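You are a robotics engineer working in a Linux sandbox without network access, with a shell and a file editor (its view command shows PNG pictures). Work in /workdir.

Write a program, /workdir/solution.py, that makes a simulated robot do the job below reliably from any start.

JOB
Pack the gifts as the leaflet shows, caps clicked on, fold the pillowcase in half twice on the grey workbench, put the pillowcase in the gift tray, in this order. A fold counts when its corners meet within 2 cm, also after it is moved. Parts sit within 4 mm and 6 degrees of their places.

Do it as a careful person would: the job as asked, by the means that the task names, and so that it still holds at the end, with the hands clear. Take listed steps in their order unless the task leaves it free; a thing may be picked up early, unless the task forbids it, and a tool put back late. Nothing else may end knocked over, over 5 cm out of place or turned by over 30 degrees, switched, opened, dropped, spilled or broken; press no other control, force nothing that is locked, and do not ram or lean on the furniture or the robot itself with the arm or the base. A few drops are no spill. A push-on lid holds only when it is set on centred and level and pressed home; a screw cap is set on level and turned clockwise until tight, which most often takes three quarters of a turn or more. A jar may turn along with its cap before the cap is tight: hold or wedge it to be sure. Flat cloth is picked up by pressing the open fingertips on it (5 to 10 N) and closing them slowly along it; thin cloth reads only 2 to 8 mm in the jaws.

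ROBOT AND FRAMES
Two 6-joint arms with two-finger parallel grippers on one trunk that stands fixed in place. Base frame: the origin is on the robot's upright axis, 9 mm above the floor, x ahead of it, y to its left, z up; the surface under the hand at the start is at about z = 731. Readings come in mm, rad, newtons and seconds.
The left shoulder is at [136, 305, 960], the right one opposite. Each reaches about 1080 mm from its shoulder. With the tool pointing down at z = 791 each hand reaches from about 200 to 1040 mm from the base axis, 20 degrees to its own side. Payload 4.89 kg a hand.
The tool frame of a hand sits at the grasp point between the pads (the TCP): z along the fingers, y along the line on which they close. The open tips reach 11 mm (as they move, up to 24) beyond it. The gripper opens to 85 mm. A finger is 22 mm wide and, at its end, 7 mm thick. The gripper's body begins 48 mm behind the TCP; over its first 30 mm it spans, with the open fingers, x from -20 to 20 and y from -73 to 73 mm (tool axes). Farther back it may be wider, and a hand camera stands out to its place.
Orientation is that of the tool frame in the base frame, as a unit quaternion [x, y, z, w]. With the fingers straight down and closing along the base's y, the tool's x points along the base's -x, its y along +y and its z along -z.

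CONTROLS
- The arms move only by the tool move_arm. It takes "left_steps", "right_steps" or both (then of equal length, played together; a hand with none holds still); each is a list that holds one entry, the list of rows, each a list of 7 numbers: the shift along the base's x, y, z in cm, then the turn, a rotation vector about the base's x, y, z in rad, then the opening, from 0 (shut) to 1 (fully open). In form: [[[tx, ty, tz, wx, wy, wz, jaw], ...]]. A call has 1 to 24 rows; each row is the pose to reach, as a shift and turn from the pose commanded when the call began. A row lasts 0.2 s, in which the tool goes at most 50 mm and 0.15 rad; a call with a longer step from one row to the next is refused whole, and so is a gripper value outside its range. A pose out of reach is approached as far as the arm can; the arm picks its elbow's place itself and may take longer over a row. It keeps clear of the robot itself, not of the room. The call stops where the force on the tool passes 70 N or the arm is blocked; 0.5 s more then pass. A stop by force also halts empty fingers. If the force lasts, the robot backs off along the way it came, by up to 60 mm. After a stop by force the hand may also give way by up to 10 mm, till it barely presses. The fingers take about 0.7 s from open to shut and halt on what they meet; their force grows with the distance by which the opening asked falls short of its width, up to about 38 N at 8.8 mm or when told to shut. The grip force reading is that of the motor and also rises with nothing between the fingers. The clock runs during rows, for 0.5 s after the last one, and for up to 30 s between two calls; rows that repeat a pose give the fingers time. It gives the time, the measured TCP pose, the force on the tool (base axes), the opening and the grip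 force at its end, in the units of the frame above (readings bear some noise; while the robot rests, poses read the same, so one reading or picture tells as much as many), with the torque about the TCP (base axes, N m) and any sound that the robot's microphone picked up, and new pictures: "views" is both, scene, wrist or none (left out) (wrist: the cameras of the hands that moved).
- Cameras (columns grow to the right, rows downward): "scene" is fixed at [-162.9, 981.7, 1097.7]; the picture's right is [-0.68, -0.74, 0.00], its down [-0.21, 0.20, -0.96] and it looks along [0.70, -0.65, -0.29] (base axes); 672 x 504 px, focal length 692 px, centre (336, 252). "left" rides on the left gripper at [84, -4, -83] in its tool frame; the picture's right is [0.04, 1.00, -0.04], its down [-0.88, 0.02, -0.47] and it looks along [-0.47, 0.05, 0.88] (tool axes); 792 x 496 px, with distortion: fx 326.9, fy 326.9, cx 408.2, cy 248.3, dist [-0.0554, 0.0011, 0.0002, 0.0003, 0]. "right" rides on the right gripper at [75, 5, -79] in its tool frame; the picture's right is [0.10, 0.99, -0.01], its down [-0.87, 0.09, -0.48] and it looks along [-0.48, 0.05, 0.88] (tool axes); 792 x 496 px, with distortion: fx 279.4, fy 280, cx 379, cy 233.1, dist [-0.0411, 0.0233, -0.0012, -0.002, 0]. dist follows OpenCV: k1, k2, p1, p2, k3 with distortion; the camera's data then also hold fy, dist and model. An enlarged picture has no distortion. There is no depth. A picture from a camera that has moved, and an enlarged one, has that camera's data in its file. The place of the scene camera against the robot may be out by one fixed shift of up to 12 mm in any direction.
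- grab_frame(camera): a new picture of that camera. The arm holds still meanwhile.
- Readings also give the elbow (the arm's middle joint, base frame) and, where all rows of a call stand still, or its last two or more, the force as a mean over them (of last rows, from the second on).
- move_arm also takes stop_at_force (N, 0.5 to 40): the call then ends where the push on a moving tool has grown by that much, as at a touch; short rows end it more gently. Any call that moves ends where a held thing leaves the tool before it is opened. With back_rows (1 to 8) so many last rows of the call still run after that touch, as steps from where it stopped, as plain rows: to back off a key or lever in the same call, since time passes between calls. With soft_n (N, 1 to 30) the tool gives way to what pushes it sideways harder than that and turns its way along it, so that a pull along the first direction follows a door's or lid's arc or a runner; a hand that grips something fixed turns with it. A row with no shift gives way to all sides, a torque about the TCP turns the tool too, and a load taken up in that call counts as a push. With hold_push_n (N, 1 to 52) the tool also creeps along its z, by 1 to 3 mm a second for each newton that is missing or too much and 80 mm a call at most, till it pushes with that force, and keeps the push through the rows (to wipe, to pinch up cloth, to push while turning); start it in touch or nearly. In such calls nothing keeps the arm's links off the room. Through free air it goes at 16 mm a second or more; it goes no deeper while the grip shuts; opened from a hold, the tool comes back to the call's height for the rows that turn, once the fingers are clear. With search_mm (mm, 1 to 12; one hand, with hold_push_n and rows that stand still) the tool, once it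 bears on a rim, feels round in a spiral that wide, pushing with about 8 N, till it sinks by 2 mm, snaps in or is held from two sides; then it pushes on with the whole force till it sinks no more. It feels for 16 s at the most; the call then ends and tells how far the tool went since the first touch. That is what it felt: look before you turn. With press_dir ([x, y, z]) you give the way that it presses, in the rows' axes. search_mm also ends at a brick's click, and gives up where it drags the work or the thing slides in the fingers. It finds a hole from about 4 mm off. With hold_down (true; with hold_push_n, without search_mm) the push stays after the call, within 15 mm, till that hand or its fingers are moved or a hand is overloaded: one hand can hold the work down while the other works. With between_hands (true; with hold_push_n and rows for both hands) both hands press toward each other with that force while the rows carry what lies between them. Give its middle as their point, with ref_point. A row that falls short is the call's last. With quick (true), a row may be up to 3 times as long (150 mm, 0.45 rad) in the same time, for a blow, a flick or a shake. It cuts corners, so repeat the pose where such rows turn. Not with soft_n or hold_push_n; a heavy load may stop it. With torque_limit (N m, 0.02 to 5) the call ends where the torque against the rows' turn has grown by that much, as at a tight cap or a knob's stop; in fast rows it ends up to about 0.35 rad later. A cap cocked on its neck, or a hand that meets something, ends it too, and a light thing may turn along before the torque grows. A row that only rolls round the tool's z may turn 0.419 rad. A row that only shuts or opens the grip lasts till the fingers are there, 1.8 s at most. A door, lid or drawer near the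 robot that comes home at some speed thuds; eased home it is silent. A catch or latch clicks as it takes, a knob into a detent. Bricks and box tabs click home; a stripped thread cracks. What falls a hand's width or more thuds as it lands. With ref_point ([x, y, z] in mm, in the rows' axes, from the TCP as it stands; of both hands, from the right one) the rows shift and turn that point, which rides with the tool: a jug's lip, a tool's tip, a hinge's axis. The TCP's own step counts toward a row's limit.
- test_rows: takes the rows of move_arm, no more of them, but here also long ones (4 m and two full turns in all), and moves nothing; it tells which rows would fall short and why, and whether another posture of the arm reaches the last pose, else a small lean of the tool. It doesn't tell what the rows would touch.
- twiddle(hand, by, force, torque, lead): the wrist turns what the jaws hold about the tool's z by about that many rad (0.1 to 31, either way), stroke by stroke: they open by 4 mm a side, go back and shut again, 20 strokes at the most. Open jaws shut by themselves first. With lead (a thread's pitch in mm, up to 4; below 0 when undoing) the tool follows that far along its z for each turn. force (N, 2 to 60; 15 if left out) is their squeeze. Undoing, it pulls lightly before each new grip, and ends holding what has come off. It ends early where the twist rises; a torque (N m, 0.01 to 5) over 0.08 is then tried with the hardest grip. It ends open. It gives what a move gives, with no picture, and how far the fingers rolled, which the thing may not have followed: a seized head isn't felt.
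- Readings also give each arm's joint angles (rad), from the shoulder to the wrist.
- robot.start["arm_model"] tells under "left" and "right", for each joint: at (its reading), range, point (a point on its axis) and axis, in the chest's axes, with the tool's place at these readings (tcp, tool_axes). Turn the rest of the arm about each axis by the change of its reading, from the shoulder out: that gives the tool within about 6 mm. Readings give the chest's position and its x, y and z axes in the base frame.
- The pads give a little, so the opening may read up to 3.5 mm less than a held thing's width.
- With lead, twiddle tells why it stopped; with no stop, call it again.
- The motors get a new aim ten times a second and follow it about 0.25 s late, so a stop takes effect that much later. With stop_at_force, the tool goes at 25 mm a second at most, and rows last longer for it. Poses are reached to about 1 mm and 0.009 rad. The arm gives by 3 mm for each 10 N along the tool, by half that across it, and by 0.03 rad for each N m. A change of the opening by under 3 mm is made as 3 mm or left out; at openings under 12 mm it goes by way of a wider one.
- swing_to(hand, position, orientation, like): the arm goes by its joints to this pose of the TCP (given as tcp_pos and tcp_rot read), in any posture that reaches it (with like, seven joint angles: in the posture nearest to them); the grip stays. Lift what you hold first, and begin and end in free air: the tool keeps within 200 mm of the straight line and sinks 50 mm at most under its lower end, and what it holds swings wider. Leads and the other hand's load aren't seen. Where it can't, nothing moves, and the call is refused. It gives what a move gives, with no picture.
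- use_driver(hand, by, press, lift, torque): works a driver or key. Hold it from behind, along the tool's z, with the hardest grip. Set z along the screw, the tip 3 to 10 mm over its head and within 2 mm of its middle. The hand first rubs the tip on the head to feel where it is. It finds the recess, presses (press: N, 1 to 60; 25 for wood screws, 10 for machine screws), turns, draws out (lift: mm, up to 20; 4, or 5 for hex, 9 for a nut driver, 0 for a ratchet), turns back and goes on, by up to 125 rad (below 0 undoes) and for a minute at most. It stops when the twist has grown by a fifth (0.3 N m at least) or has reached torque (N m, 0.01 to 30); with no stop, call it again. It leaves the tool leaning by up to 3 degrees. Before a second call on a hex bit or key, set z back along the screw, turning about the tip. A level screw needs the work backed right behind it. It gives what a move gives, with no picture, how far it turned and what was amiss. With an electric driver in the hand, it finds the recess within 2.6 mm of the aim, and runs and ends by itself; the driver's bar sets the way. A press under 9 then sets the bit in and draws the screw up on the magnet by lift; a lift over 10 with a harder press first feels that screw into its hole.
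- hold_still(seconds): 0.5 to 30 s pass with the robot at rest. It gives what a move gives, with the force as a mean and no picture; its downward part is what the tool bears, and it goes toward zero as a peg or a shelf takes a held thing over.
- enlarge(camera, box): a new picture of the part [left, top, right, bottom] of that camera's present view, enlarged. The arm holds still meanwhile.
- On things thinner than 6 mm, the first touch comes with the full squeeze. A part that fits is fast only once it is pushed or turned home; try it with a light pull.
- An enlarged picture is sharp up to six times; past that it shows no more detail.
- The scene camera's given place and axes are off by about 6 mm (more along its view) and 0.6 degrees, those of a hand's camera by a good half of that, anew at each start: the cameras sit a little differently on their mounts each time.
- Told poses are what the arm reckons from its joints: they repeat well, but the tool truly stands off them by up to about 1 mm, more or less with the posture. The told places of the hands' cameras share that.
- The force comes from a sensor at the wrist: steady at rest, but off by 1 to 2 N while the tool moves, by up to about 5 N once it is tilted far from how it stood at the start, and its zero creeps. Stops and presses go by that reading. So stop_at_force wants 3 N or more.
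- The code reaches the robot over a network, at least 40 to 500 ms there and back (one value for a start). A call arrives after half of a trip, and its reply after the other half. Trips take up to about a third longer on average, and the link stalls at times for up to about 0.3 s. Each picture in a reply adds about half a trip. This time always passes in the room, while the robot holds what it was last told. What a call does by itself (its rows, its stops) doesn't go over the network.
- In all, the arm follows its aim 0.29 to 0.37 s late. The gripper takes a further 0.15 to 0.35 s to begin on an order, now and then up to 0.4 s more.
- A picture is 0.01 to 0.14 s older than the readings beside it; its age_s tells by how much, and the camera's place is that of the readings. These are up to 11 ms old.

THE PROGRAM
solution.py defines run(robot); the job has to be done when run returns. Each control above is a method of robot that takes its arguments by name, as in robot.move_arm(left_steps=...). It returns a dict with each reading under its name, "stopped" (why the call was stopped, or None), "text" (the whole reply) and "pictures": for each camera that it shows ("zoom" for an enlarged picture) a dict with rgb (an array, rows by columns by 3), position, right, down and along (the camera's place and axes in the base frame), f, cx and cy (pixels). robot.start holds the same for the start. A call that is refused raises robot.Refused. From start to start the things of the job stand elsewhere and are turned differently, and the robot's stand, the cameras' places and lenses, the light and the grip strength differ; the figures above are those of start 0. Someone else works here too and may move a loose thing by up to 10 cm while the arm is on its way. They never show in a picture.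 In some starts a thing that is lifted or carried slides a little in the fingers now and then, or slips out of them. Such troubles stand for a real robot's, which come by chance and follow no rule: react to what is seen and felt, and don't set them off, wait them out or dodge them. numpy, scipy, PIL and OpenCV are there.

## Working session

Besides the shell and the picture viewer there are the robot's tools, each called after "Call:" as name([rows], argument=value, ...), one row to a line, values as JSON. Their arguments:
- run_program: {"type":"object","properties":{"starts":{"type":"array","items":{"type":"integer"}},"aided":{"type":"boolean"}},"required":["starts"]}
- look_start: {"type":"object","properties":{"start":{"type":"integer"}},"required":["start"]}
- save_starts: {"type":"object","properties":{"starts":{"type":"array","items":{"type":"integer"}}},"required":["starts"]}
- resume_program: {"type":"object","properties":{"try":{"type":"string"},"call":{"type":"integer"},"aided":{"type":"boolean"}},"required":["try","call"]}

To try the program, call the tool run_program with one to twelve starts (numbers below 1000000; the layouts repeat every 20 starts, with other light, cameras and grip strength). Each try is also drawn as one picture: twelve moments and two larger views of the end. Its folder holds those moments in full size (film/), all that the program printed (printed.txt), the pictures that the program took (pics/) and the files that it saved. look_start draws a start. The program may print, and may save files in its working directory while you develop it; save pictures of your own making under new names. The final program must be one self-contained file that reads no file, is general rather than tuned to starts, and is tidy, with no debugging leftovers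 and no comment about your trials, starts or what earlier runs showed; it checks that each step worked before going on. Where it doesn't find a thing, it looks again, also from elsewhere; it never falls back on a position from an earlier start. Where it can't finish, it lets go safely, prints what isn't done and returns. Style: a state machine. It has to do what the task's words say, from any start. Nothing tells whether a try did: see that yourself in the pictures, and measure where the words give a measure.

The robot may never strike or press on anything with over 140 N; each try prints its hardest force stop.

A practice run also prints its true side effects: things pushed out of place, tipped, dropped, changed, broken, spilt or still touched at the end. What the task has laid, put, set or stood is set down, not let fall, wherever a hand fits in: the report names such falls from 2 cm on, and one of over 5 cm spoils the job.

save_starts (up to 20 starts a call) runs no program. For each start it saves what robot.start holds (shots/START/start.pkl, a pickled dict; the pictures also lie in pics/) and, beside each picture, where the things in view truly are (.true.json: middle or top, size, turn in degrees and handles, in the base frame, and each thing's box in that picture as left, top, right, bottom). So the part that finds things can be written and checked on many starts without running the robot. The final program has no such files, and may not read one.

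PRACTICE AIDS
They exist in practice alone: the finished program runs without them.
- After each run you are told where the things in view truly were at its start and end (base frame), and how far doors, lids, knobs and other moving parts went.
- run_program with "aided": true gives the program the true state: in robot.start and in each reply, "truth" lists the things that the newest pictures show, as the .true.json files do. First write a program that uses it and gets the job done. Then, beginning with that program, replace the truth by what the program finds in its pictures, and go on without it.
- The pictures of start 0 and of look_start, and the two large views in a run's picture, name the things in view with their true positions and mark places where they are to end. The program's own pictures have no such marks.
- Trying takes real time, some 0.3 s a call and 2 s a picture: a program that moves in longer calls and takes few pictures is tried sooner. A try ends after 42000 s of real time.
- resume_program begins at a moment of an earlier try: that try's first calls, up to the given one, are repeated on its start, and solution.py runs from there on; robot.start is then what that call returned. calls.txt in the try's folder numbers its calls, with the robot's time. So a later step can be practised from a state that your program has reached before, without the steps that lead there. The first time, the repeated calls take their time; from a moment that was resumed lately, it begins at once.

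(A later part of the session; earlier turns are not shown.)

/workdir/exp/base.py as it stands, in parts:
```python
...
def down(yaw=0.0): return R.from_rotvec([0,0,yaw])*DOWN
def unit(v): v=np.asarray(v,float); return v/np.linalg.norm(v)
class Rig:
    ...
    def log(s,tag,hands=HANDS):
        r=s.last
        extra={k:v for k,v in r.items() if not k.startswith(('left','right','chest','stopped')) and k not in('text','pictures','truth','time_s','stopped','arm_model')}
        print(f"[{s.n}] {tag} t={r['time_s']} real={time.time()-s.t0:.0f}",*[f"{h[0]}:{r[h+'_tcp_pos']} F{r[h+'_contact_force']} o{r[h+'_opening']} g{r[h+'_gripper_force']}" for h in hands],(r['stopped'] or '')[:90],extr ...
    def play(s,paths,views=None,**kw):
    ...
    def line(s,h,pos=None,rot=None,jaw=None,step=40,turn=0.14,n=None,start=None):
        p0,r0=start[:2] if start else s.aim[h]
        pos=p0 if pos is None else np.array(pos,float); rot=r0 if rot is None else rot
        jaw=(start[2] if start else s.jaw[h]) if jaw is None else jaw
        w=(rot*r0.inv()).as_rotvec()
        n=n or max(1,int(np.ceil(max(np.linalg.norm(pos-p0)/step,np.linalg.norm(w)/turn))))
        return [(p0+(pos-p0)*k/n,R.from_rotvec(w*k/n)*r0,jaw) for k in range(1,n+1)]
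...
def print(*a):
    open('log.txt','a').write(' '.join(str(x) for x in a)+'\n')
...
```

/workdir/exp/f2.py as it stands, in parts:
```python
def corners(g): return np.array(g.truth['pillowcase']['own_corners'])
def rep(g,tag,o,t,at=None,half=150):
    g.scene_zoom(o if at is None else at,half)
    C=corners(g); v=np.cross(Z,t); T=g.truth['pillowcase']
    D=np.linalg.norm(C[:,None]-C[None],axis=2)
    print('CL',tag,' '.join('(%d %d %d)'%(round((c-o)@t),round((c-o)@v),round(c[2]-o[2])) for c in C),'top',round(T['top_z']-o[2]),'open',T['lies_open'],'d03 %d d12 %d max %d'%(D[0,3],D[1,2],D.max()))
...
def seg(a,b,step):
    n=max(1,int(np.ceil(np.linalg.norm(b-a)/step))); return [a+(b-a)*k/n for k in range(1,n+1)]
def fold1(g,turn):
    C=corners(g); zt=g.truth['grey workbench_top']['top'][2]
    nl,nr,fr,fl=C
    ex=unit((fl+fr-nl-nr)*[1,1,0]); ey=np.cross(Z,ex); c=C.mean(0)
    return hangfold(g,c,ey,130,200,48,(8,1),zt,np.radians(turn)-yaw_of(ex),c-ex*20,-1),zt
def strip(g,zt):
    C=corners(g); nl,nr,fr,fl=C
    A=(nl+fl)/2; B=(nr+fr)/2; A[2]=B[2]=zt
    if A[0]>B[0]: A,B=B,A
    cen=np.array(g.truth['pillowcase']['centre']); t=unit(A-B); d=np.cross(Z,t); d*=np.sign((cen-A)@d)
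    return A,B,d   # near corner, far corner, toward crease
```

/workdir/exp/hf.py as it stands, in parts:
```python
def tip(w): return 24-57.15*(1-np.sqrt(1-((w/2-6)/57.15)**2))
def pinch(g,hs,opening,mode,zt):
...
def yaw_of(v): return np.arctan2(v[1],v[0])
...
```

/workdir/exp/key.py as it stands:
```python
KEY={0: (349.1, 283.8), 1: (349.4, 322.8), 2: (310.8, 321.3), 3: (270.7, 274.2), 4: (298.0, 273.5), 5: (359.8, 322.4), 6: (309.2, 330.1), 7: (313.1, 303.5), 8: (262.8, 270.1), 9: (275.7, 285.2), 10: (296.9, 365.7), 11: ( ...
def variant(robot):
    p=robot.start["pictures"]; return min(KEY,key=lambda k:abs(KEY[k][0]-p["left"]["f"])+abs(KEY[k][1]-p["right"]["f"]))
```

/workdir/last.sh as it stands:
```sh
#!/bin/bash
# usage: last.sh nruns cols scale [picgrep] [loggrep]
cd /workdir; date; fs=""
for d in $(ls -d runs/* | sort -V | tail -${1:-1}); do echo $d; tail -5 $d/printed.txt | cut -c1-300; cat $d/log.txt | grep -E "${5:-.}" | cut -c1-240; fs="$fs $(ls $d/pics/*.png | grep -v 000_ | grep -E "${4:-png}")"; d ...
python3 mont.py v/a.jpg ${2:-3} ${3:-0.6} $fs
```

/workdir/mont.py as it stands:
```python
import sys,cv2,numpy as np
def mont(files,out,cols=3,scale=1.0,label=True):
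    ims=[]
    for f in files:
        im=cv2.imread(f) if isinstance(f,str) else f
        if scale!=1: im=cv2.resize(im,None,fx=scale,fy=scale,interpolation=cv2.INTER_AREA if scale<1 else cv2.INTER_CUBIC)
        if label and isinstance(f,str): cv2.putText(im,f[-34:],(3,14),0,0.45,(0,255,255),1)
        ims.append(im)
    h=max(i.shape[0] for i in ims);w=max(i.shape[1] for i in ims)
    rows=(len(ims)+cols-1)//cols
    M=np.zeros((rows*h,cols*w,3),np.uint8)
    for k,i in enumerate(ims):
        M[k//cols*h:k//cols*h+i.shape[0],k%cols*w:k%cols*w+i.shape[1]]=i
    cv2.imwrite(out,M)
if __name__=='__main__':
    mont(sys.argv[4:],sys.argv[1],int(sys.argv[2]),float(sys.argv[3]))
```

```bash
cd /workdir && ./last.sh 8 6 0.42 zoom "VAR|CL |STOP| lift"
```

```text
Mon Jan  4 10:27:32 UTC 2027
runs/015_start1008
VAR 0 swing 50 10 drop 170
[4] lift t=13.1 real=51 l:[602.4, 263.1, 810.5] F[0.3, -0.7, 0.2] o2.9 g11.8 r:[610.2, 3.3, 809.5] F[0.3, 1.1, -0.5] o2.6 g7.7  
[15] lift t=43.9 real=215 l:[448.6, 175.7, 810.9] F[-0.7, -1.1, -0.3] o3.5 g30.2 r:[501.9, 28.1, 809.2] F[-0.2, 1.2, -1.0] o10.2 g29.4  
CL lift (-279 -3 0) (-25 -6 19) (-22 0 25) (-273 -4 2) top 53 open 0.44 d03 6 d12 8 max 257
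CL hang (-59 -69 0) (25 -17 209) (11 -1 238) (-23 -9 6) top 267 open 0.11 d03 70 d12 36 max 257
CL half (-58 -69 0) (-122 -17 48) (-135 -1 75) (-26 -10 0) top 104 open 0.29 d03 67 d12 33 max 133
CL laid (-57 -69 0) (-105 -21 2) (-50 -1 10) (-28 -10 0) top 41 open 0.25 d03 66 d12 59 max 78
CL done (-52 -78 0) (-101 -24 2) (-52 -6 4) (-32 -13 0) top 46 open 0.27 d03 68 d12 52 max 72
runs/015_start1028
VAR 1 swing 50 10 unpinch 170
[4] lift t=13.3 real=50 l:[602.7, 263.4, 810.7] F[0.1, -0.4, -0.3] o2.9 g6.2 r:[609.8, 2.9, 810.1] F[-0.3, 1.0, 0.0] o2.5 g22.4  
[15] lift t=39.6 real=170 l:[447.1, 174.7, 810.1] F[1.4, -3.8, -0.1] o3.2 g22.1 r:[501.4, 28.6, 808.9] F[-0.6, 3.3, -0.6] o11.2 g22.4  
CL lift (-277 7 0) (-24 -8 19) (-24 -2 24) (-271 6 2) top 53 open 0.45 d03 6 d12 8 max 254
CL hang (-48 -39 0) (8 -139 155) (10 -3 239) (-24 -5 7) top 268 open 0.11 d03 41 d12 159 max 248
CL half (-47 -39 0) (-88 -135 20) (-134 -4 76) (-20 -7 0) top 105 open 0.28 d03 42 d12 149 max 149
CL laid (-47 -39 0) (-82 -128 3) (-49 -3 9) (-20 -7 0) top 40 open 0.24 d03 42 d12 129 max 136
CL done (-23 -40 0) (-57 -137 9) (-5 -7 5) (2 -4 0) top 36 open 0.26 d03 43 d12 140 max 145
runs/015_start1068
VAR 3 swing 70 10 unpinch 170
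[4] lift t=12.9 real=50 l:[602.3, 262.8, 810.5] F[-0.3, -0.1, -0.4] o2.9 g7.7 r:[610.7, 3.4, 810.2] F[-0.1, -0.2, 0.3] o2.6 g11.0  
[15] lift t=44.1 real=207 l:[458.0, 179.1, 811.1] F[0.5, -2.7, 0.0] o3.5 g42.5 r:[512.0, 32.5, 809.3] F[-1.2, 3.2, 0.0] o4.5 g7.7  
CL lift (-275 -15 0) (-37 -4 22) (-34 0 26) (-269 -15 2) top 62 open 0.4 d03 6 d12 5 max 243
CL hang (-42 -3 0) (9 -3 216) (10 0 221) (-34 -1 7) top 257 open 0.09 d03 10 d12 6 max 227
CL half (-41 -4 0) (-137 -3 53) (-135 0 57) (-28 -2 2) top 94 open 0.28 d03 12 d12 5 max 120
CL laid (-40 -3 0) (-71 -3 8) (-70 0 12) (-28 -2 2) top 48 open 0.25 d03 12 d12 5 max 43
CL done (-24 -2 0) (-38 -5 3) (-20 -2 5) (-12 -1 2) top 24 open 0.25 d03 12 d12 18 max 26
runs/015_start1108
VAR 5 swing 60 14 back 180
[4] lift t=12.9 real=47 l:[602.7, 263.4, 810.8] F[-0.1, -0.5, -0.3] o2.8 g9.2 r:[610.4, 4.0, 809.8] F[0.4, 0.4, 0.2] o2.4 g10.9  
[15] lift t=43.2 real=191 l:[448.5, 186.4, 810.1] F[0.2, -1.6, -0.1] o4.0 g9.5 r:[506.7, 30.2, 807.6] F[0.1, 2.1, 0.1] o11.2 g36.9  
CL lift (-270 3 0) (-30 -3 18) (-25 1 23) (-265 0 3) top 62 open 0.42 d03 6 d12 7 max 245
CL hang (-22 -10 0) (10 -4 222) (14 0 226) (-20 -2 10) top 266 open 0.08 d03 12 d12 7 max 229
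CL half (-17 -11 0) (-135 -4 59) (-131 1 64) (-19 -8 1) top 103 open 0.29 d03 3 d12 8 max 132
CL laid (40 -14 0) (-66 -3 2) (-56 1 8) (22 -9 1) top 47 open 0.29 d03 19 d12 12 max 106
CL done (45 -14 0) (-45 -5 2) (-31 -1 5) (27 -9 1) top 37 open 0.31 d03 19 d12 15 max 91
runs/015_start1128
VAR 6 conv 50 10 0.0 170
[4] lift t=13.4 real=53 l:[602.2, 263.0, 810.4] F[0.1, -0.5, -0.4] o2.2 g21.1 r:[610.2, 3.5, 810.4] F[-0.4, 0.3, -0.7] o2.2 g9.1  
[15] lift t=38.8 real=165 l:[662.6, 258.0, 808.8] F[1.1, -2.4, -0.6] o3.7 g20.8 r:[719.3, 111.4, 808.6] F[-0.5, 1.9, 0.2] o2.2 g20.2  
CL lift (16 16 0) (-275 1 1) (-269 -14 2) (-27 1 20) top 60 open 0.48 d03 49 d12 15 max 291
CL laid (-164 -61 18) (-28 -1 1) (-34 13 2) (-66 -1 5) top 45 open 0.24 d03 114 d12 15 max 150
CL open (-168 -58 17) (-26 -3 1) (-32 10 2) (-82 -7 6) top 36 open 0.24 d03 100 d12 14 max 153
CL swept (-156 -70 20) (-27 -2 0) (-34 12 2) (-15 -6 33) top 38 open 0.28 d03 155 d12 15 max 155
CL done (-145 -69 20) (-28 -1 0) (-34 12 2) (25 -16 1) top 37 open 0.29 d03 179 d12 14 max 179
runs/015_start1148
VAR 7 conv 44 14 0.0 170
[4] lift t=13.1 real=41 l:[602.3, 263.5, 810.0] F[0.2, -0.3, -0.4] o2.9 g6.6 r:[610.5, 3.1, 809.0] F[-0.2, 0.5, -0.3] o2.3 g21.2  
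[15] lift t=41.8 real=182 l:[666.8, 258.5, 807.3] F[0.2, -0.7, -0.4] o11.2 g19.7 r:[721.8, 111.1, 805.1] F[-0.4, 0.6, 0.2] o2.9 g4.4  
CL lift (16 9 0) (-277 4 1) (-280 0 3) (-27 2 16) top 52 open 0.49 d03 46 d12 5 max 296
CL laid (-196 -121 0) (-25 -5 1) (-21 0 3) (-60 -2 5) top 38 open 0.27 d03 180 d12 6 max 212
CL open (-195 -117 0) (-22 -7 1) (-18 -2 3) (-71 -10 6) top 31 open 0.26 d03 163 d12 6 max 210
CL swept (-174 -133 1) (-22 -7 0) (-18 -2 2) (-13 -16 35) top 35 open 0.28 d03 201 d12 6 max 202
CL done (-173 -134 1) (-22 -7 0) (-18 -2 2) (14 -3 3) top 31 open 0.29 d03 228 d12 6 max 228
runs/015_start1208
VAR 10 conv 60 14 0.5 155
[4] lift t=12.8 real=41 l:[602.7, 263.5, 810.5] F[0.1, -2.1, -0.9] o2.6 g12.2 r:[609.9, 3.2, 810.7] F[-0.5, 1.4, -0.2] o2.3 g11.2  
[15] lift t=42.8 real=193 l:[663.4, 241.6, 808.0] F[0.0, -0.2, -0.1] o3.6 g11.6 r:[712.8, 108.1, 805.0] F[-0.2, -0.1, 0.0] o10.6 g37.5  
CL lift (-35 8 0) (-266 16 1) (-269 11 3) (-27 2 32) top 65 open 0.42 d03 33 d12 6 max 244
CL laid (-82 -9 5) (-35 -16 1) (-32 -11 3) (-81 -1 10) top 46 open 0.22 d03 9 d12 6 max 50
CL open (-86 -10 3) (-40 -18 1) (-37 -12 2) (-86 -1 6) top 35 open 0.23 d03 9 d12 6 max 50
CL swept (3 -9 2) (49 -19 1) (52 -14 3) (3 -2 4) top 35 open 0.22 d03 7 d12 6 max 51
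CL done (2 -9 7) (50 -18 1) (52 -14 3) (2 -2 10) top 35 open 0.23 d03 7 d12 5 max 51
runs/015_start1228
VAR 11 conv 50 14 0.0 180
[4] lift t=13.1 real=47 l:[603.2, 263.6, 810.5] F[0.1, -0.7, -0.4] o2.7 g9.3 r:[610.6, 3.5, 810.2] F[0.3, 0.5, 0.7] o2.3 g10.2  
[15] lift t=44.1 real=196 l:[660.8, 266.8, 806.9] F[1.0, -3.4, -1.0] o6.8 g25.3 r:[718.1, 111.4, 804.7] F[-1.6, 3.5, 0.5] o2.7 g13.7  
CL lift (14 17 0) (-275 0 1) (-277 1 3) (-35 3 15) top 51 open 0.47 d03 52 d12 2 max 291
CL laid (-213 -113 0) (-28 -1 1) (-26 0 3) (-63 -3 5) top 37 open 0.27 d03 185 d12 3 max 218
CL open (-210 -117 0) (-28 -1 1) (-25 -1 3) (-74 -11 8) top 31 open 0.27 d03 172 d12 3 max 218
CL swept (-183 -141 0) (-28 -1 0) (-26 0 2) (-48 -4 13) top 33 open 0.26 d03 192 d12 3 max 210
CL done (-183 -141 0) (-28 -1 0) (-25 -1 2) (-48 -4 11) top 32 open 0.26 d03 192 d12 3 max 211
```

View /workdir/v/a.jpg

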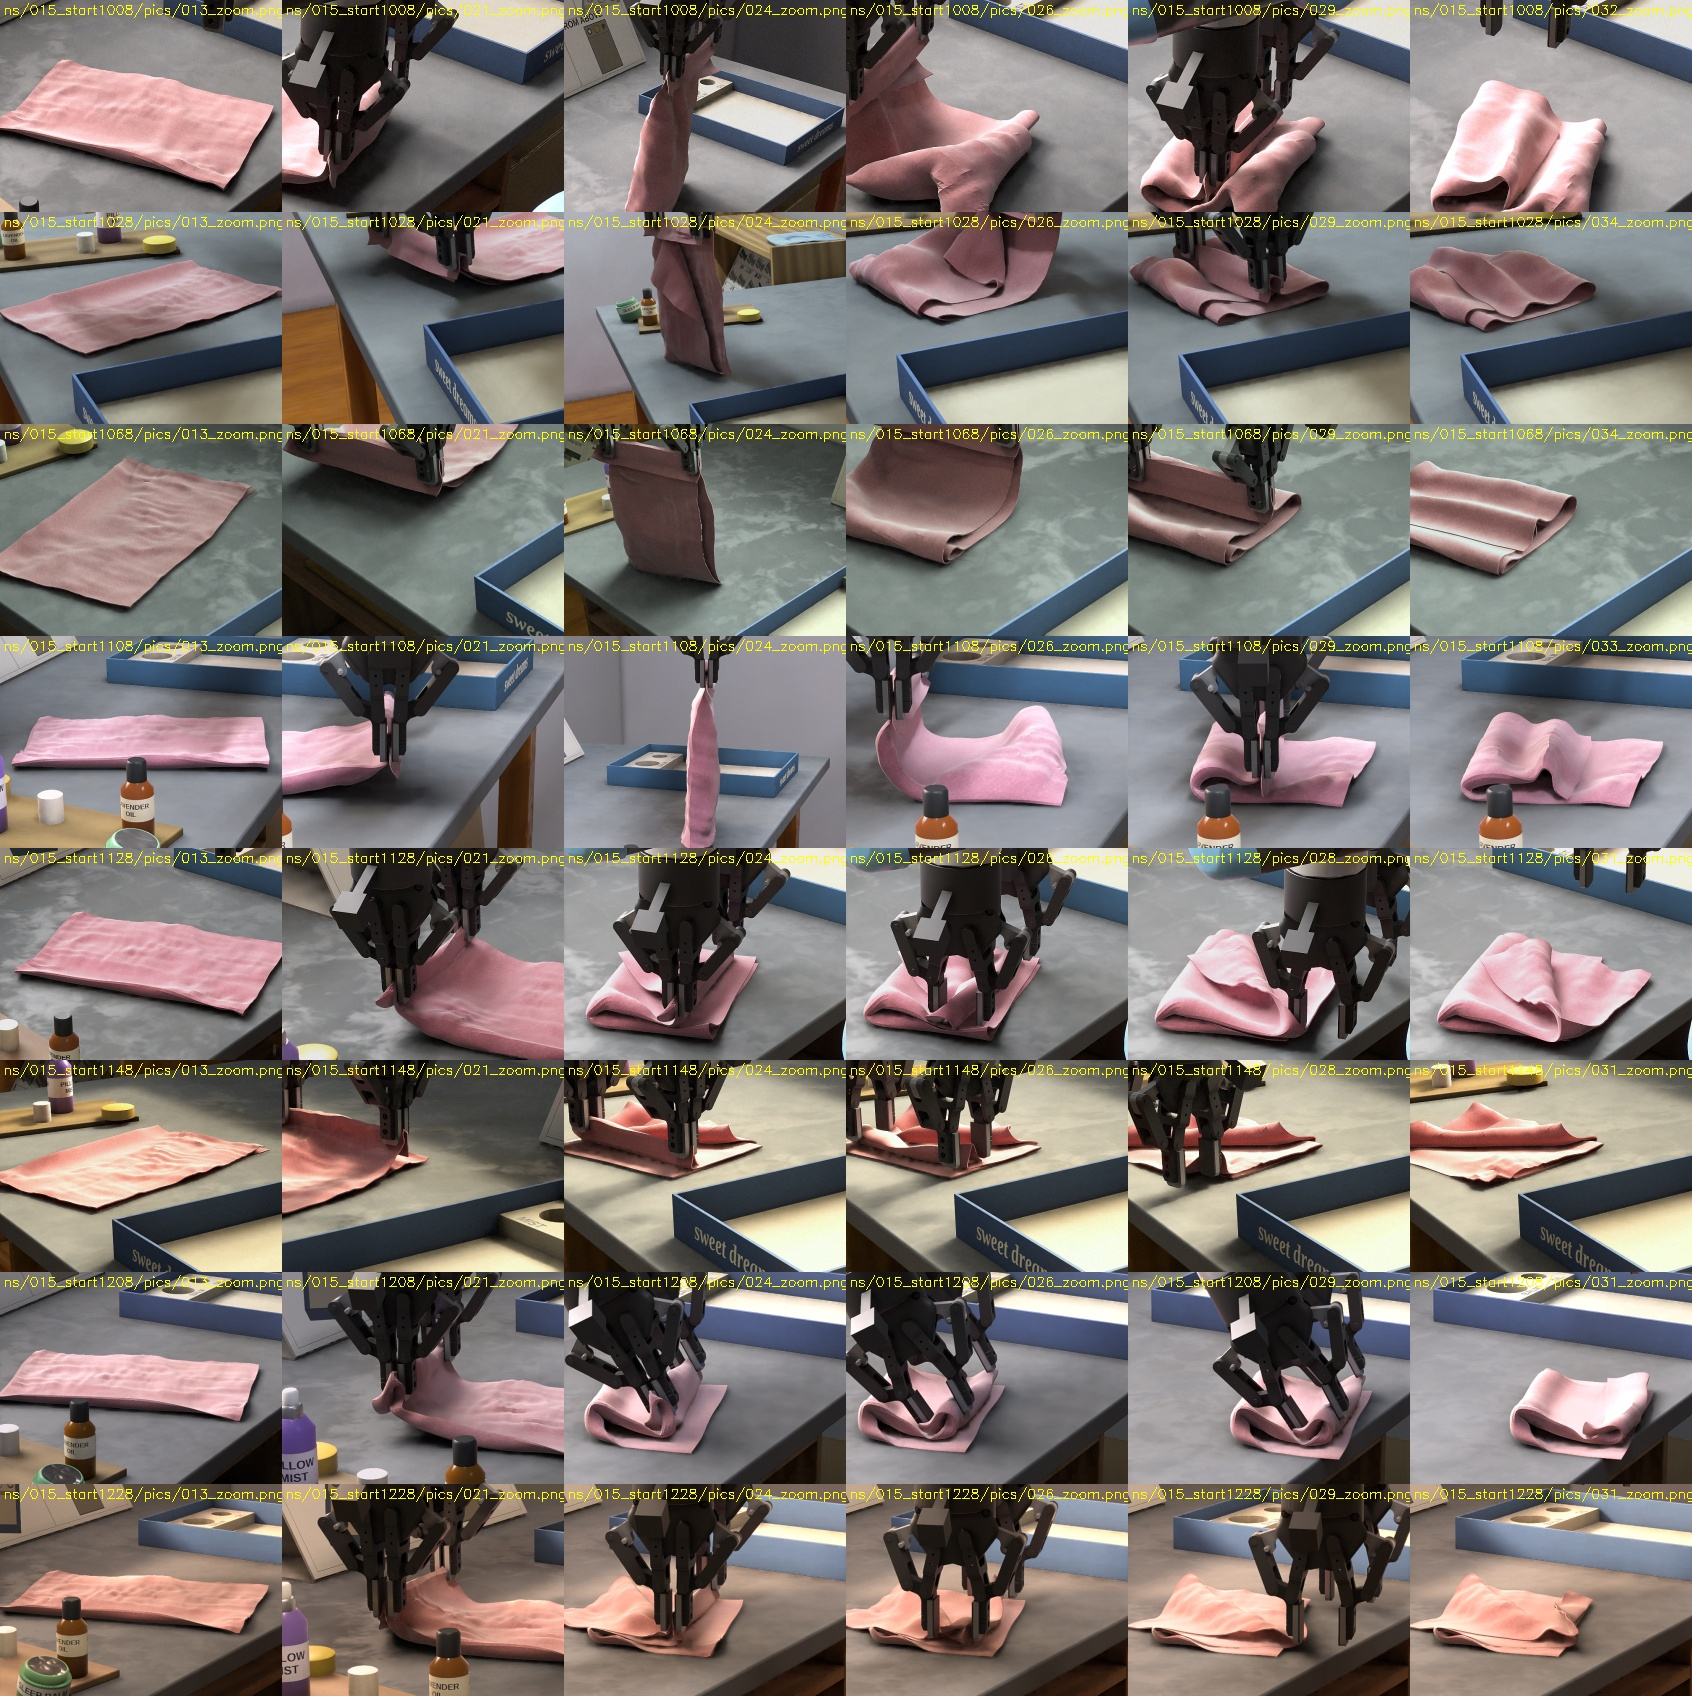

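```bash
cd /workdir && cat >> exp/f2.py <<'E'
class Grip:
    """hands at offsets along d from the open edge line; t closing direction"""
    def __init__(s,g,t,d,offs):
        s.g=g; s.sg=np.sign(np.cross(Z,t)@d)
        if len(offs)==2:
            s.off=dict(zip(('right','left') if d[1]>0 else ('left','right'),offs)); s.out=dict(zip(s.off,(-1,1)))
        else:
            s.off={'right':offs[0]}; s.out={'right':-np.sign(d[1])}
        s.hands=list(s.off)
    def pose(s,h,p,t,tilt=0):
        v=np.cross(Z,t); d=v*s.sg; r=R.from_rotvec(-v*tilt)*down(yaw_of(-d*s.out[h]))
        return (p+d*s.off[h]-r.apply([0,0,24]),r)
    def go(s,p,t,tilt=0,jaw=None,step=40,hands=None,**kw):
        return s.g.play({h:s.g.line(h,*s.pose(h,p,t,tilt),jaw,step=step) for h in hands or s.hands},**kw)
    def path(s,pts,**kw):
        return s.g.play({h:[(*s.pose(h,p,t,tilt),j) for p,t,tilt,j in pts] for h in s.hands},**kw)
def hanglay(g,P,p,t,w,F,n,seq,tilt,drop,tag,ratio=1.4,low=14):
    if len(P.hands)==1: g.go('left',[450,420,1050],down(0))
    P.go(p+Z*200,t); P.go(p+Z*100,t,jaw=w); P.go(p+Z*(tip(w)-24+14),t)
    if seq:
        for h in P.hands: pinch(g,[h],w,(F,n),p[2]); g.go(h,g.aim[h][0]+Z*(4+F*.4))
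    else: pinch(g,P.hands,w,(F,n),p[2])
    g.play({h:g.line(h,g.aim[h][0]+Z*20,step=10) for h in P.hands})
    for h in P.hands: g.aim[h]=g.pose(h)
    g.log(tag+' lift'); rep(g,tag+' lift',p,t)
    top=p+Z*drop; beg=top-t*(drop*ratio-60); end=p+t*60+Z*low
    P.path([(q,t,0,0) for q in seg(p+Z*20,top,25)+seg(top,beg,25)]); rep(g,tag+' hang',beg-Z*drop,t,beg-Z*drop/2)
    P.path([(beg+(end-beg)*s,t,-tilt*s,0) for s in np.linspace(0,1,17)[1:]])
    P.go(end+Z*5,t,-tilt,jaw=30); P.go(end+Z*15+t*25,t,-tilt,step=10); P.go(end+Z*200,t)
    rep(g,tag+' done',end-Z*low,t,end-t*70); return end-Z*low
E
cat > exp/c10.py <<'E'
def run(robot):
    g=Rig(robot); k=variant(robot)
    V=[((85,20,3,(15,180),0,.5),(70,15,(15,180),-5)),
       ((85,20,3,(15,180),0,0.),(70,15,(95,),-5)),
       ((70,20,3,(15,180),0,.5),(70,15,(95,),15)),
       ((70,20,6,(15,180),1,.5),(50,15,(95,),-8)),
       ((85,10,6,(15,180),0,.5),(85,20,(60,),-5)),
       ((85,10,3,(15,180),1,.5),(85,20,(15,180),10)),
       ((60,25,3,(15,180),0,.5),(50,10,(15,180),-8)),
       ((70,30,3,(15,180),0,.8),(85,20,(95,),-5)),
       ((85,15,3,(15,190),0,.8),(85,20,(95,),-25)),
       ((85,15,1,(15,150),0,.5),(70,8,(95,),-5)),
       ((85,15,3,(60,),0,.5),(70,15,(60,),-5)),
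       ((85,15,3,(100,),0,.5),(70,15,(100,),-5))][k]
    print('VAR',k,V)
    o,zt=fold1(g,-70)
    A,B,d=strip(g,zt); t=unit(A-B); p=(A+B)/2
    w,F,n,offs,seq,tilt=V[0]
    end=hanglay(g,Grip(g,t,d,offs),p,t,w,F,n,seq,tilt,150,'f2')
    w,F,offs,inset=V[1]
    C=corners(g).mean(0); spine=end+t*((C-end)@t+142)
    hanglay(g,Grip(g,t,d,offs),spine-t*(inset+w/2),t,w,F,3,0,0.,150,'ca',ratio=1.3)
E
sed -i 's/beg=top-t\*(drop\*ratio-60); end=p+t\*60+Z\*low/fw=60 if tag=="f2" else 0; beg=top-t*(drop*ratio-fw); end=p+t*fw+Z*low/' exp/f2.py
cat exp/base.py exp/key.py exp/hf.py exp/f2.py exp/c10.py > solution.py
```

```text
(no output)
```

Call:
run_program(starts=[1008,1028,1048,1068,1088,1108,1128,1148,1168,1188,1208,1228], aided=true)

```text
start 1008: the program ran to its end; ended at 78 s after 36 calls; force stops 0; side effects: none; picture: runs/016_start1008/film.png
truly, at the start (base frame, mm): pillow mist bottle middle [598.0, 461.0, 810.0], turned 132.0 degrees; sleep balm jar middle [416.0, 514.0, 777.0], turned -55.0 degrees; lavender oil bottle middle [451.0, 429.0, 798.0], turned -88.0 degrees; white spray cap middle [553.0, 418.0, 772.0], turned -125.0 degrees; balm lid middle [656.0, 378.0, 766.0], turned 75.0 degrees; pillowcase middle [612.0, 130.0, 750.0], its own corners [[399.0, 278.0, 750.0], [412.0, -23.0, 750.0], [815.0, -11.0, 752.0], [802.0, 290.0, 750.0]], 100% lying open; grey workbench top [787.0, 110.0, 750.0], turned -87.0 degrees; gift tray top [570.0, -237.0, 753.0], turned -87.0 degrees; small gift board middle [560.0, 448.0, 754.0], turned -95.0 degrees; gift tray middle [610.0, -235.0, 769.0], turned -87.0 degrees
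truly, at the end (base frame, mm): pillow mist bottle middle [598.0, 461.0, 810.0], turned 132.0 degrees; sleep balm jar middle [416.0, 514.0, 777.0], turned -55.0 degrees; lavender oil bottle middle [451.0, 429.0, 798.0], turned -88.0 degrees; white spray cap middle [553.0, 418.0, 772.0], turned -125.0 degrees; balm lid middle [656.0, 378.0, 766.0], turned 75.0 degrees; pillowcase middle [553.0, 158.0, 760.0], its own corners [[663.0, 155.0, 755.0], [672.0, 154.0, 750.0], [621.0, 76.0, 750.0], [643.0, 94.0, 767.0]], 28% lying open; grey workbench top [787.0, 110.0, 750.0], turned -87.0 degrees; gift tray top [570.0, -237.0, 753.0], turned -87.0 degrees; small gift board middle [560.0, 448.0, 754.0], turned -95.0 degrees; gift tray middle [610.0, -235.0, 769.0], turned -87.0 degrees

start 1028: the program ran to its end; ended at 78 s after 37 calls; force stops 0; side effects: none; picture: runs/016_start1028/film.png
truly, at the start (base frame, mm): pillow mist bottle middle [598.0, 461.0, 810.0], turned 132.0 degrees; sleep balm jar middle [416.0, 514.0, 777.0], turned -55.0 degrees; lavender oil bottle middle [451.0, 429.0, 798.0], turned -88.0 degrees; white spray cap middle [553.0, 418.0, 772.0], turned -125.0 degrees; balm lid middle [656.0, 378.0, 766.0], turned 75.0 degrees; pillowcase middle [612.0, 130.0, 750.0], its own corners [[399.0, 278.0, 750.0], [412.0, -23.0, 750.0], [815.0, -11.0, 752.0], [802.0, 290.0, 750.0]], 100% lying open; grey workbench top [787.0, 110.0, 750.0], turned -87.0 degrees; gift tray top [570.0, -237.0, 753.0], turned -87.0 degrees; small gift board middle [560.0, 448.0, 754.0], turned -95.0 degrees; gift tray middle [610.0, -235.0, 769.0], turned -87.0 degrees
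truly, at the end (base frame, mm): pillow mist bottle middle [598.0, 461.0, 810.0], turned 132.0 degrees; sleep balm jar middle [416.0, 514.0, 777.0], turned -55.0 degrees; lavender oil bottle middle [451.0, 429.0, 798.0], turned -88.0 degrees; white spray cap middle [553.0, 418.0, 772.0], turned -125.0 degrees; balm lid middle [656.0, 378.0, 766.0], turned 75.0 degrees; pillowcase middle [546.0, 152.0, 763.0], its own corners [[655.0, 152.0, 754.0], [636.0, 154.0, 750.0], [627.0, 69.0, 750.0], [618.0, 79.0, 755.0]], 25% lying open; grey workbench top [787.0, 110.0, 750.0], turned -87.0 degrees; gift tray top [570.0, -237.0, 753.0], turned -87.0 degrees; small gift board middle [560.0, 448.0, 754.0], turned -95.0 degrees; gift tray middle [610.0, -235.0, 769.0], turned -87.0 degrees

start 1048: the program ran to its end; ended at 85 s after 37 calls; force stops 0; side effects: none; picture: runs/016_start1048/film.png
truly, at the start (base frame, mm): pillow mist bottle middle [598.0, 461.0, 810.0], turned 132.0 degrees; sleep balm jar middle [416.0, 514.0, 777.0], turned -55.0 degrees; lavender oil bottle middle [451.0, 429.0, 798.0], turned -88.0 degrees; white spray cap middle [553.0, 418.0, 772.0], turned -125.0 degrees; balm lid middle [656.0, 378.0, 766.0], turned 75.0 degrees; pillowcase middle [612.0, 130.0, 750.0], its own corners [[399.0, 278.0, 750.0], [412.0, -23.0, 750.0], [815.0, -11.0, 752.0], [802.0, 290.0, 750.0]], 100% lying open; grey workbench top [787.0, 110.0, 750.0], turned -87.0 degrees; gift tray top [570.0, -237.0, 753.0], turned -87.0 degrees; small gift board middle [560.0, 448.0, 754.0], turned -95.0 degrees; gift tray middle [610.0, -235.0, 769.0], turned -87.0 degrees
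truly, at the end (base frame, mm): pillow mist bottle middle [598.0, 461.0, 810.0], turned 132.0 degrees; sleep balm jar middle [416.0, 514.0, 777.0], turned -55.0 degrees; lavender oil bottle middle [451.0, 429.0, 798.0], turned -88.0 degrees; white spray cap middle [553.0, 418.0, 772.0], turned -125.0 degrees; balm lid middle [656.0, 378.0, 766.0], turned 75.0 degrees; pillowcase middle [542.0, 135.0, 762.0], its own corners [[645.0, 87.0, 750.0], [623.0, 72.0, 752.0], [637.0, 73.0, 750.0], [619.0, 73.0, 756.0]], 22% lying open; grey workbench top [787.0, 110.0, 750.0], turned -87.0 degrees; gift tray top [570.0, -237.0, 753.0], turned -87.0 degrees; small gift board middle [560.0, 448.0, 754.0], turned -95.0 degrees; gift tray middle [610.0, -235.0, 769.0], turned -87.0 degrees

start 1068: the program ran to its end; ended at 90 s after 40 calls; force stops 0; side effects: none; picture: runs/016_start1068/film.png
truly, at the start (base frame, mm): pillow mist bottle middle [598.0, 461.0, 810.0], turned 132.0 degrees; sleep balm jar middle [416.0, 514.0, 777.0], turned -55.0 degrees; lavender oil bottle middle [451.0, 429.0, 798.0], turned -88.0 degrees; white spray cap middle [553.0, 418.0, 772.0], turned -125.0 degrees; balm lid middle [656.0, 378.0, 766.0], turned 75.0 degrees; pillowcase middle [612.0, 130.0, 750.0], its own corners [[399.0, 278.0, 750.0], [412.0, -23.0, 750.0], [815.0, -11.0, 752.0], [802.0, 290.0, 750.0]], 100% lying open; grey workbench top [787.0, 110.0, 750.0], turned -87.0 degrees; gift tray top [570.0, -237.0, 753.0], turned -87.0 degrees; small gift board middle [560.0, 448.0, 754.0], turned -95.0 degrees; gift tray middle [610.0, -235.0, 769.0], turned -87.0 degrees
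truly, at the end (base frame, mm): pillow mist bottle middle [598.0, 461.0, 810.0], turned 132.0 degrees; sleep balm jar middle [416.0, 514.0, 777.0], turned -55.0 degrees; lavender oil bottle middle [451.0, 429.0, 798.0], turned -88.0 degrees; white spray cap middle [553.0, 418.0, 772.0], turned -125.0 degrees; balm lid middle [656.0, 378.0, 766.0], turned 75.0 degrees; pillowcase middle [560.0, 134.0, 756.0], its own corners [[666.0, 75.0, 750.0], [651.0, 52.0, 752.0], [648.0, 52.0, 750.0], [649.0, 91.0, 757.0]], 26% lying open; grey workbench top [787.0, 110.0, 750.0], turned -87.0 degrees; gift tray top [570.0, -237.0, 753.0], turned -87.0 degrees; small gift board middle [560.0, 448.0, 754.0], turned -95.0 degrees; gift tray middle [610.0, -235.0, 769.0], turned -87.0 degrees

start 1088: the program ran to its end; ended at 83 s after 37 calls; force stops 0; side effects: none; picture: runs/016_start1088/film.png
truly, at the start (base frame, mm): pillow mist bottle middle [598.0, 461.0, 810.0], turned 132.0 degrees; sleep balm jar middle [416.0, 514.0, 777.0], turned -55.0 degrees; lavender oil bottle middle [451.0, 429.0, 798.0], turned -88.0 degrees; white spray cap middle [553.0, 418.0, 772.0], turned -125.0 degrees; balm lid middle [656.0, 378.0, 766.0], turned 75.0 degrees; pillowcase middle [612.0, 130.0, 750.0], its own corners [[399.0, 278.0, 750.0], [412.0, -23.0, 750.0], [815.0, -11.0, 752.0], [802.0, 290.0, 750.0]], 100% lying open; grey workbench top [787.0, 110.0, 750.0], turned -87.0 degrees; gift tray top [570.0, -237.0, 753.0], turned -87.0 degrees; small gift board middle [560.0, 448.0, 754.0], turned -95.0 degrees; gift tray middle [610.0, -235.0, 769.0], turned -87.0 degrees; gift set leaflet middle [1027.0, -101.0, 891.0], turned -85.0 degrees
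truly, at the end (base frame, mm): pillow mist bottle middle [598.0, 461.0, 810.0], turned 132.0 degrees; sleep balm jar middle [416.0, 514.0, 777.0], turned -55.0 degrees; lavender oil bottle middle [451.0, 429.0, 798.0], turned -88.0 degrees; white spray cap middle [553.0, 418.0, 772.0], turned -125.0 degrees; balm lid middle [656.0, 378.0, 766.0], turned 75.0 degrees; pillowcase middle [553.0, 125.0, 760.0], its own corners [[620.0, 36.0, 750.0], [619.0, 54.0, 750.0], [601.0, 46.0, 750.0], [614.0, 50.0, 754.0]], 21% lying open; grey workbench top [787.0, 110.0, 750.0], turned -87.0 degrees; gift tray top [570.0, -237.0, 753.0], turned -87.0 degrees; small gift board middle [560.0, 448.0, 754.0], turned -95.0 degrees; gift tray middle [610.0, -235.0, 769.0], turned -87.0 degrees

start 1108: the program ran to its end; ended at 92 s after 39 calls; force stops 0; side effects: none; picture: runs/016_start1108/film.png
truly, at the start (base frame, mm): pillow mist bottle middle [598.0, 461.0, 810.0], turned 132.0 degrees; sleep balm jar middle [416.0, 514.0, 777.0], turned -55.0 degrees; lavender oil bottle middle [451.0, 429.0, 798.0], turned -88.0 degrees; white spray cap middle [553.0, 418.0, 772.0], turned -125.0 degrees; balm lid middle [656.0, 378.0, 766.0], turned 75.0 degrees; pillowcase middle [612.0, 130.0, 750.0], its own corners [[399.0, 278.0, 750.0], [412.0, -23.0, 750.0], [815.0, -11.0, 752.0], [802.0, 290.0, 750.0]], 100% lying open; grey workbench top [787.0, 110.0, 750.0], turned -87.0 degrees; gift tray top [570.0, -237.0, 753.0], turned -87.0 degrees; small gift board middle [560.0, 448.0, 754.0], turned -95.0 degrees; gift tray middle [610.0, -235.0, 769.0], turned -87.0 degrees
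truly, at the end (base frame, mm): pillow mist bottle middle [598.0, 461.0, 810.0], turned 132.0 degrees; sleep balm jar middle [416.0, 514.0, 777.0], turned -55.0 degrees; lavender oil bottle middle [451.0, 429.0, 798.0], turned -88.0 degrees; white spray cap middle [553.0, 418.0, 772.0], turned -125.0 degrees; balm lid middle [656.0, 378.0, 766.0], turned 75.0 degrees; pillowcase middle [541.0, 148.0, 763.0], its own corners [[640.0, 96.0, 752.0], [637.0, 106.0, 750.0], [615.0, 74.0, 750.0], [612.0, 73.0, 752.0]], 22% lying open; grey workbench top [787.0, 110.0, 750.0], turned -87.0 degrees; gift tray top [570.0, -237.0, 753.0], turned -87.0 degrees; small gift board middle [560.0, 448.0, 754.0], turned -95.0 degrees; gift tray middle [610.0, -235.0, 769.0], turned -87.0 degrees

start 1128: the program ran to its end; ended at 74 s after 36 calls; force stops 0; side effects: none; picture: runs/016_start1128/film.png
truly, at the start (base frame, mm): pillow mist bottle middle [598.0, 461.0, 810.0], turned 132.0 degrees; sleep balm jar middle [416.0, 514.0, 777.0], turned -55.0 degrees; lavender oil bottle middle [451.0, 429.0, 798.0], turned -88.0 degrees; white spray cap middle [553.0, 418.0, 772.0], turned -125.0 degrees; balm lid middle [656.0, 378.0, 766.0], turned 75.0 degrees; pillowcase middle [612.0, 130.0, 750.0], its own corners [[399.0, 278.0, 750.0], [412.0, -23.0, 750.0], [815.0, -11.0, 752.0], [802.0, 290.0, 750.0]], 100% lying open; grey workbench top [787.0, 110.0, 750.0], turned -87.0 degrees; gift tray top [570.0, -237.0, 753.0], turned -87.0 degrees; small gift board middle [560.0, 448.0, 754.0], turned -95.0 degrees; gift tray middle [610.0, -235.0, 769.0], turned -87.0 degrees
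truly, at the end (base frame, mm): pillow mist bottle middle [598.0, 461.0, 810.0], turned 132.0 degrees; sleep balm jar middle [416.0, 514.0, 777.0], turned -55.0 degrees; lavender oil bottle middle [451.0, 429.0, 798.0], turned -88.0 degrees; white spray cap middle [553.0, 418.0, 772.0], turned -125.0 degrees; balm lid middle [656.0, 378.0, 766.0], turned 75.0 degrees; pillowcase middle [568.0, 169.0, 759.0], its own corners [[684.0, 200.0, 750.0], [627.0, 191.0, 751.0], [651.0, 67.0, 750.0], [646.0, 95.0, 752.0]], 29% lying open; grey workbench top [787.0, 110.0, 750.0], turned -87.0 degrees; gift tray top [570.0, -237.0, 753.0], turned -87.0 degrees; small gift board middle [560.0, 448.0, 754.0], turned -95.0 degrees; gift tray middle [610.0, -235.0, 769.0], turned -87.0 degrees

start 1148: the program crashed; ended at 48 s after 17 calls; force stops 0; side effects: none; picture: runs/016_start1148/film.png
truly, at the start (base frame, mm): pillow mist bottle middle [598.0, 461.0, 810.0], turned 132.0 degrees; sleep balm jar middle [416.0, 514.0, 777.0], turned -55.0 degrees; lavender oil bottle middle [451.0, 429.0, 798.0], turned -88.0 degrees; white spray cap middle [553.0, 418.0, 772.0], turned -125.0 degrees; balm lid middle [656.0, 378.0, 766.0], turned 75.0 degrees; pillowcase middle [612.0, 130.0, 750.0], its own corners [[399.0, 278.0, 750.0], [412.0, -23.0, 750.0], [815.0, -11.0, 752.0], [802.0, 290.0, 750.0]], 100% lying open; grey workbench top [787.0, 110.0, 750.0], turned -87.0 degrees; gift tray top [570.0, -237.0, 753.0], turned -87.0 degrees; small gift board middle [560.0, 448.0, 754.0], turned -95.0 degrees; gift tray middle [610.0, -235.0, 769.0], turned -87.0 degrees
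truly, at the end (base frame, mm): pillow mist bottle middle [598.0, 461.0, 810.0], turned 132.0 degrees; sleep balm jar middle [416.0, 514.0, 777.0], turned -55.0 degrees; lavender oil bottle middle [451.0, 429.0, 798.0], turned -88.0 degrees; white spray cap middle [553.0, 418.0, 772.0], turned -125.0 degrees; balm lid middle [656.0, 378.0, 766.0], turned 75.0 degrees; pillowcase middle [579.0, 147.0, 753.0], its own corners [[732.0, 99.0, 750.0], [504.0, 19.0, 750.0], [498.0, 15.0, 753.0], [724.0, 99.0, 752.0]], 44% lying open; grey workbench top [787.0, 110.0, 750.0], turned -87.0 degrees; gift tray top [570.0, -237.0, 753.0], turned -87.0 degrees; small gift board middle [560.0, 448.0, 754.0], turned -95.0 degrees; gift tray middle [610.0, -235.0, 769.0], turned -87.0 degrees; green welder base middle [705.0, 105.0, 434.0], turned -87.0 degrees; gift set leaflet middle [1027.0, -101.0, 891.0], turned -85.0 degrees
Traceback (most recent call last):
  File "solution.py", line 206, in run
    end=hanglay(g,Grip(g,t,d,offs),p,t,w,F,n,seq,tilt,150,'f2')
  File "solution.py", line 184, in hanglay
    P.path([(q,t,0,0) for q in seg(p+Z*20,top,25)+seg(top,beg,25)]); rep(g,tag+' hang',beg-Z*drop,t,beg-Z*drop/2)
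    ~~~~~~^^^^^^^^^^^^^^^^^^^^^^^^^^^^^^^^^^^^^^^^^^^^^^^^^^^^^^^^^
  File "solution.py", line 173, in path
    return s.g.play({h:[(*s.pose(h,p,t,tilt),j) for p,t,tilt,j in pts] for h in s.hands},**kw)
           ~~~~~~~~^^^^^^^^^^^^^^^^^^^^^^^^^^^^^^^^^^^^^^^^^^^^^^^^^^^^^^^^^^^^^^^^^^^^^^^^^^^
  File "solution.py", line 48, in play
    s.log('STOP'); raise RuntimeError(r['stopped'][:100])
                   ^^^^^^^^^^^^^^^^^^^^^^^^^^^^^^^^^^^^^^
RuntimeError: stopped in row 3 (left hand): the held thing left the tool; the commanded pose is now the measured o

start 1168: the program ran to its end; ended at 80 s after 37 calls; force stops 0; side effects: none; picture: runs/016_start1168/film.png
truly, at the start (base frame, mm): pillow mist bottle middle [598.0, 461.0, 810.0], turned 132.0 degrees; sleep balm jar middle [416.0, 514.0, 777.0], turned -55.0 degrees; lavender oil bottle middle [451.0, 429.0, 798.0], turned -88.0 degrees; white spray cap middle [553.0, 418.0, 772.0], turned -125.0 degrees; balm lid middle [656.0, 378.0, 766.0], turned 75.0 degrees; pillowcase middle [612.0, 130.0, 750.0], its own corners [[399.0, 278.0, 750.0], [412.0, -23.0, 750.0], [815.0, -11.0, 752.0], [802.0, 290.0, 750.0]], 100% lying open; grey workbench top [787.0, 110.0, 750.0], turned -87.0 degrees; gift tray top [570.0, -237.0, 753.0], turned -87.0 degrees; gift tray middle [610.0, -235.0, 769.0], turned -87.0 degrees; small gift board middle [560.0, 448.0, 754.0], turned -95.0 degrees; gift set leaflet middle [1027.0, -101.0, 891.0], turned -85.0 degrees
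truly, at the end (base frame, mm): pillow mist bottle middle [598.0, 461.0, 810.0], turned 132.0 degrees; sleep balm jar middle [416.0, 514.0, 777.0], turned -55.0 degrees; lavender oil bottle middle [451.0, 429.0, 798.0], turned -88.0 degrees; white spray cap middle [553.0, 418.0, 772.0], turned -125.0 degrees; balm lid middle [656.0, 378.0, 766.0], turned 75.0 degrees; pillowcase middle [533.0, 145.0, 760.0], its own corners [[654.0, 117.0, 750.0], [645.0, 129.0, 750.0], [630.0, 77.0, 750.0], [623.0, 79.0, 754.0]], 27% lying open; grey workbench top [787.0, 110.0, 750.0], turned -87.0 degrees; gift tray top [570.0, -237.0, 753.0], turned -87.0 degrees; small gift board middle [560.0, 448.0, 754.0], turned -95.0 degrees; gift tray middle [610.0, -235.0, 769.0], turned -87.0 degrees

start 1188: the program ran to its end; ended at 81 s after 37 calls; force stops 0; side effects: none; picture: runs/016_start1188/film.png
truly, at the start (base frame, mm): pillow mist bottle middle [598.0, 461.0, 810.0], turned 132.0 degrees; sleep balm jar middle [416.0, 514.0, 777.0], turned -55.0 degrees; lavender oil bottle middle [451.0, 429.0, 798.0], turned -88.0 degrees; white spray cap middle [553.0, 418.0, 772.0], turned -125.0 degrees; balm lid middle [656.0, 378.0, 766.0], turned 75.0 degrees; pillowcase middle [612.0, 130.0, 750.0], its own corners [[399.0, 278.0, 750.0], [412.0, -23.0, 750.0], [815.0, -11.0, 752.0], [802.0, 290.0, 750.0]], 100% lying open; grey workbench top [787.0, 110.0, 750.0], turned -87.0 degrees; gift tray top [570.0, -237.0, 753.0], turned -87.0 degrees; small gift board middle [560.0, 448.0, 754.0], turned -95.0 degrees; gift tray middle [610.0, -235.0, 769.0], turned -87.0 degrees
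truly, at the end (base frame, mm): pillow mist bottle middle [598.0, 461.0, 810.0], turned 132.0 degrees; sleep balm jar middle [416.0, 514.0, 777.0], turned -55.0 degrees; lavender oil bottle middle [451.0, 429.0, 798.0], turned -88.0 degrees; white spray cap middle [553.0, 418.0, 772.0], turned -125.0 degrees; balm lid middle [656.0, 378.0, 766.0], turned 75.0 degrees; pillowcase middle [537.0, 128.0, 757.0], its own corners [[640.0, 56.0, 750.0], [633.0, 69.0, 751.0], [631.0, 63.0, 750.0], [626.0, 53.0, 754.0]], 24% lying open; grey workbench top [787.0, 110.0, 750.0], turned -87.0 degrees; gift tray top [570.0, -237.0, 753.0], turned -87.0 degrees; small gift board middle [560.0, 448.0, 754.0], turned -95.0 degrees; gift tray middle [610.0, -235.0, 769.0], turned -87.0 degrees

start 1208: the program ran to its end; ended at 85 s after 38 calls; force stops 0; side effects: none; picture: runs/016_start1208/film.png
truly, at the start (base frame, mm): pillow mist bottle middle [598.0, 461.0, 810.0], turned 132.0 degrees; sleep balm jar middle [416.0, 514.0, 777.0], turned -55.0 degrees; lavender oil bottle middle [451.0, 429.0, 798.0], turned -88.0 degrees; white spray cap middle [553.0, 418.0, 772.0], turned -125.0 degrees; balm lid middle [656.0, 378.0, 766.0], turned 75.0 degrees; pillowcase middle [612.0, 130.0, 750.0], its own corners [[399.0, 278.0, 750.0], [412.0, -23.0, 750.0], [815.0, -11.0, 752.0], [802.0, 290.0, 750.0]], 100% lying open; grey workbench top [787.0, 110.0, 750.0], turned -87.0 degrees; gift tray top [570.0, -237.0, 753.0], turned -87.0 degrees; small gift board middle [560.0, 448.0, 754.0], turned -95.0 degrees; gift tray middle [610.0, -235.0, 769.0], turned -87.0 degrees
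truly, at the end (base frame, mm): pillow mist bottle middle [598.0, 461.0, 810.0], turned 132.0 degrees; sleep balm jar middle [416.0, 514.0, 777.0], turned -55.0 degrees; lavender oil bottle middle [451.0, 429.0, 798.0], turned -88.0 degrees; white spray cap middle [553.0, 418.0, 772.0], turned -125.0 degrees; balm lid middle [656.0, 378.0, 766.0], turned 75.0 degrees; pillowcase middle [547.0, 103.0, 760.0], its own corners [[676.0, 89.0, 750.0], [480.0, -15.0, 760.0], [614.0, 79.0, 760.0], [610.0, 45.0, 750.0]], 25% lying open; grey workbench top [787.0, 110.0, 750.0], turned -87.0 degrees; small gift board middle [560.0, 448.0, 754.0], turned -95.0 degrees; gift tray middle [610.0, -235.0, 769.0], turned -87.0 degrees

start 1228: the program ran to its end; ended at 87 s after 38 calls; force stops 0; side effects: none; picture: runs/016_start1228/film.png
truly, at the start (base frame, mm): pillow mist bottle middle [598.0, 461.0, 810.0], turned 132.0 degrees; sleep balm jar middle [416.0, 514.0, 777.0], turned -55.0 degrees; lavender oil bottle middle [451.0, 429.0, 798.0], turned -88.0 degrees; white spray cap middle [553.0, 418.0, 772.0], turned -125.0 degrees; balm lid middle [656.0, 378.0, 766.0], turned 75.0 degrees; pillowcase middle [612.0, 130.0, 750.0], its own corners [[399.0, 278.0, 750.0], [412.0, -23.0, 750.0], [815.0, -11.0, 752.0], [802.0, 290.0, 750.0]], 100% lying open; grey workbench top [787.0, 110.0, 750.0], turned -87.0 degrees; gift tray top [570.0, -237.0, 753.0], turned -87.0 degrees; small gift board middle [560.0, 448.0, 754.0], turned -95.0 degrees; gift tray middle [610.0, -235.0, 769.0], turned -87.0 degrees
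truly, at the end (base frame, mm): pillow mist bottle middle [598.0, 461.0, 810.0], turned 132.0 degrees; sleep balm jar middle [416.0, 514.0, 777.0], turned -55.0 degrees; lavender oil bottle middle [451.0, 429.0, 798.0], turned -88.0 degrees; white spray cap middle [553.0, 418.0, 772.0], turned -125.0 degrees; balm lid middle [656.0, 378.0, 766.0], turned 75.0 degrees; pillowcase middle [553.0, 141.0, 758.0], its own corners [[649.0, 76.0, 750.0], [652.0, 93.0, 752.0], [650.0, 97.0, 750.0], [635.0, 80.0, 755.0]], 22% lying open; grey workbench top [787.0, 110.0, 750.0], turned -87.0 degrees; small gift board middle [560.0, 448.0, 754.0], turned -95.0 degrees; gift tray middle [610.0, -235.0, 769.0], turned -87.0 degrees
```

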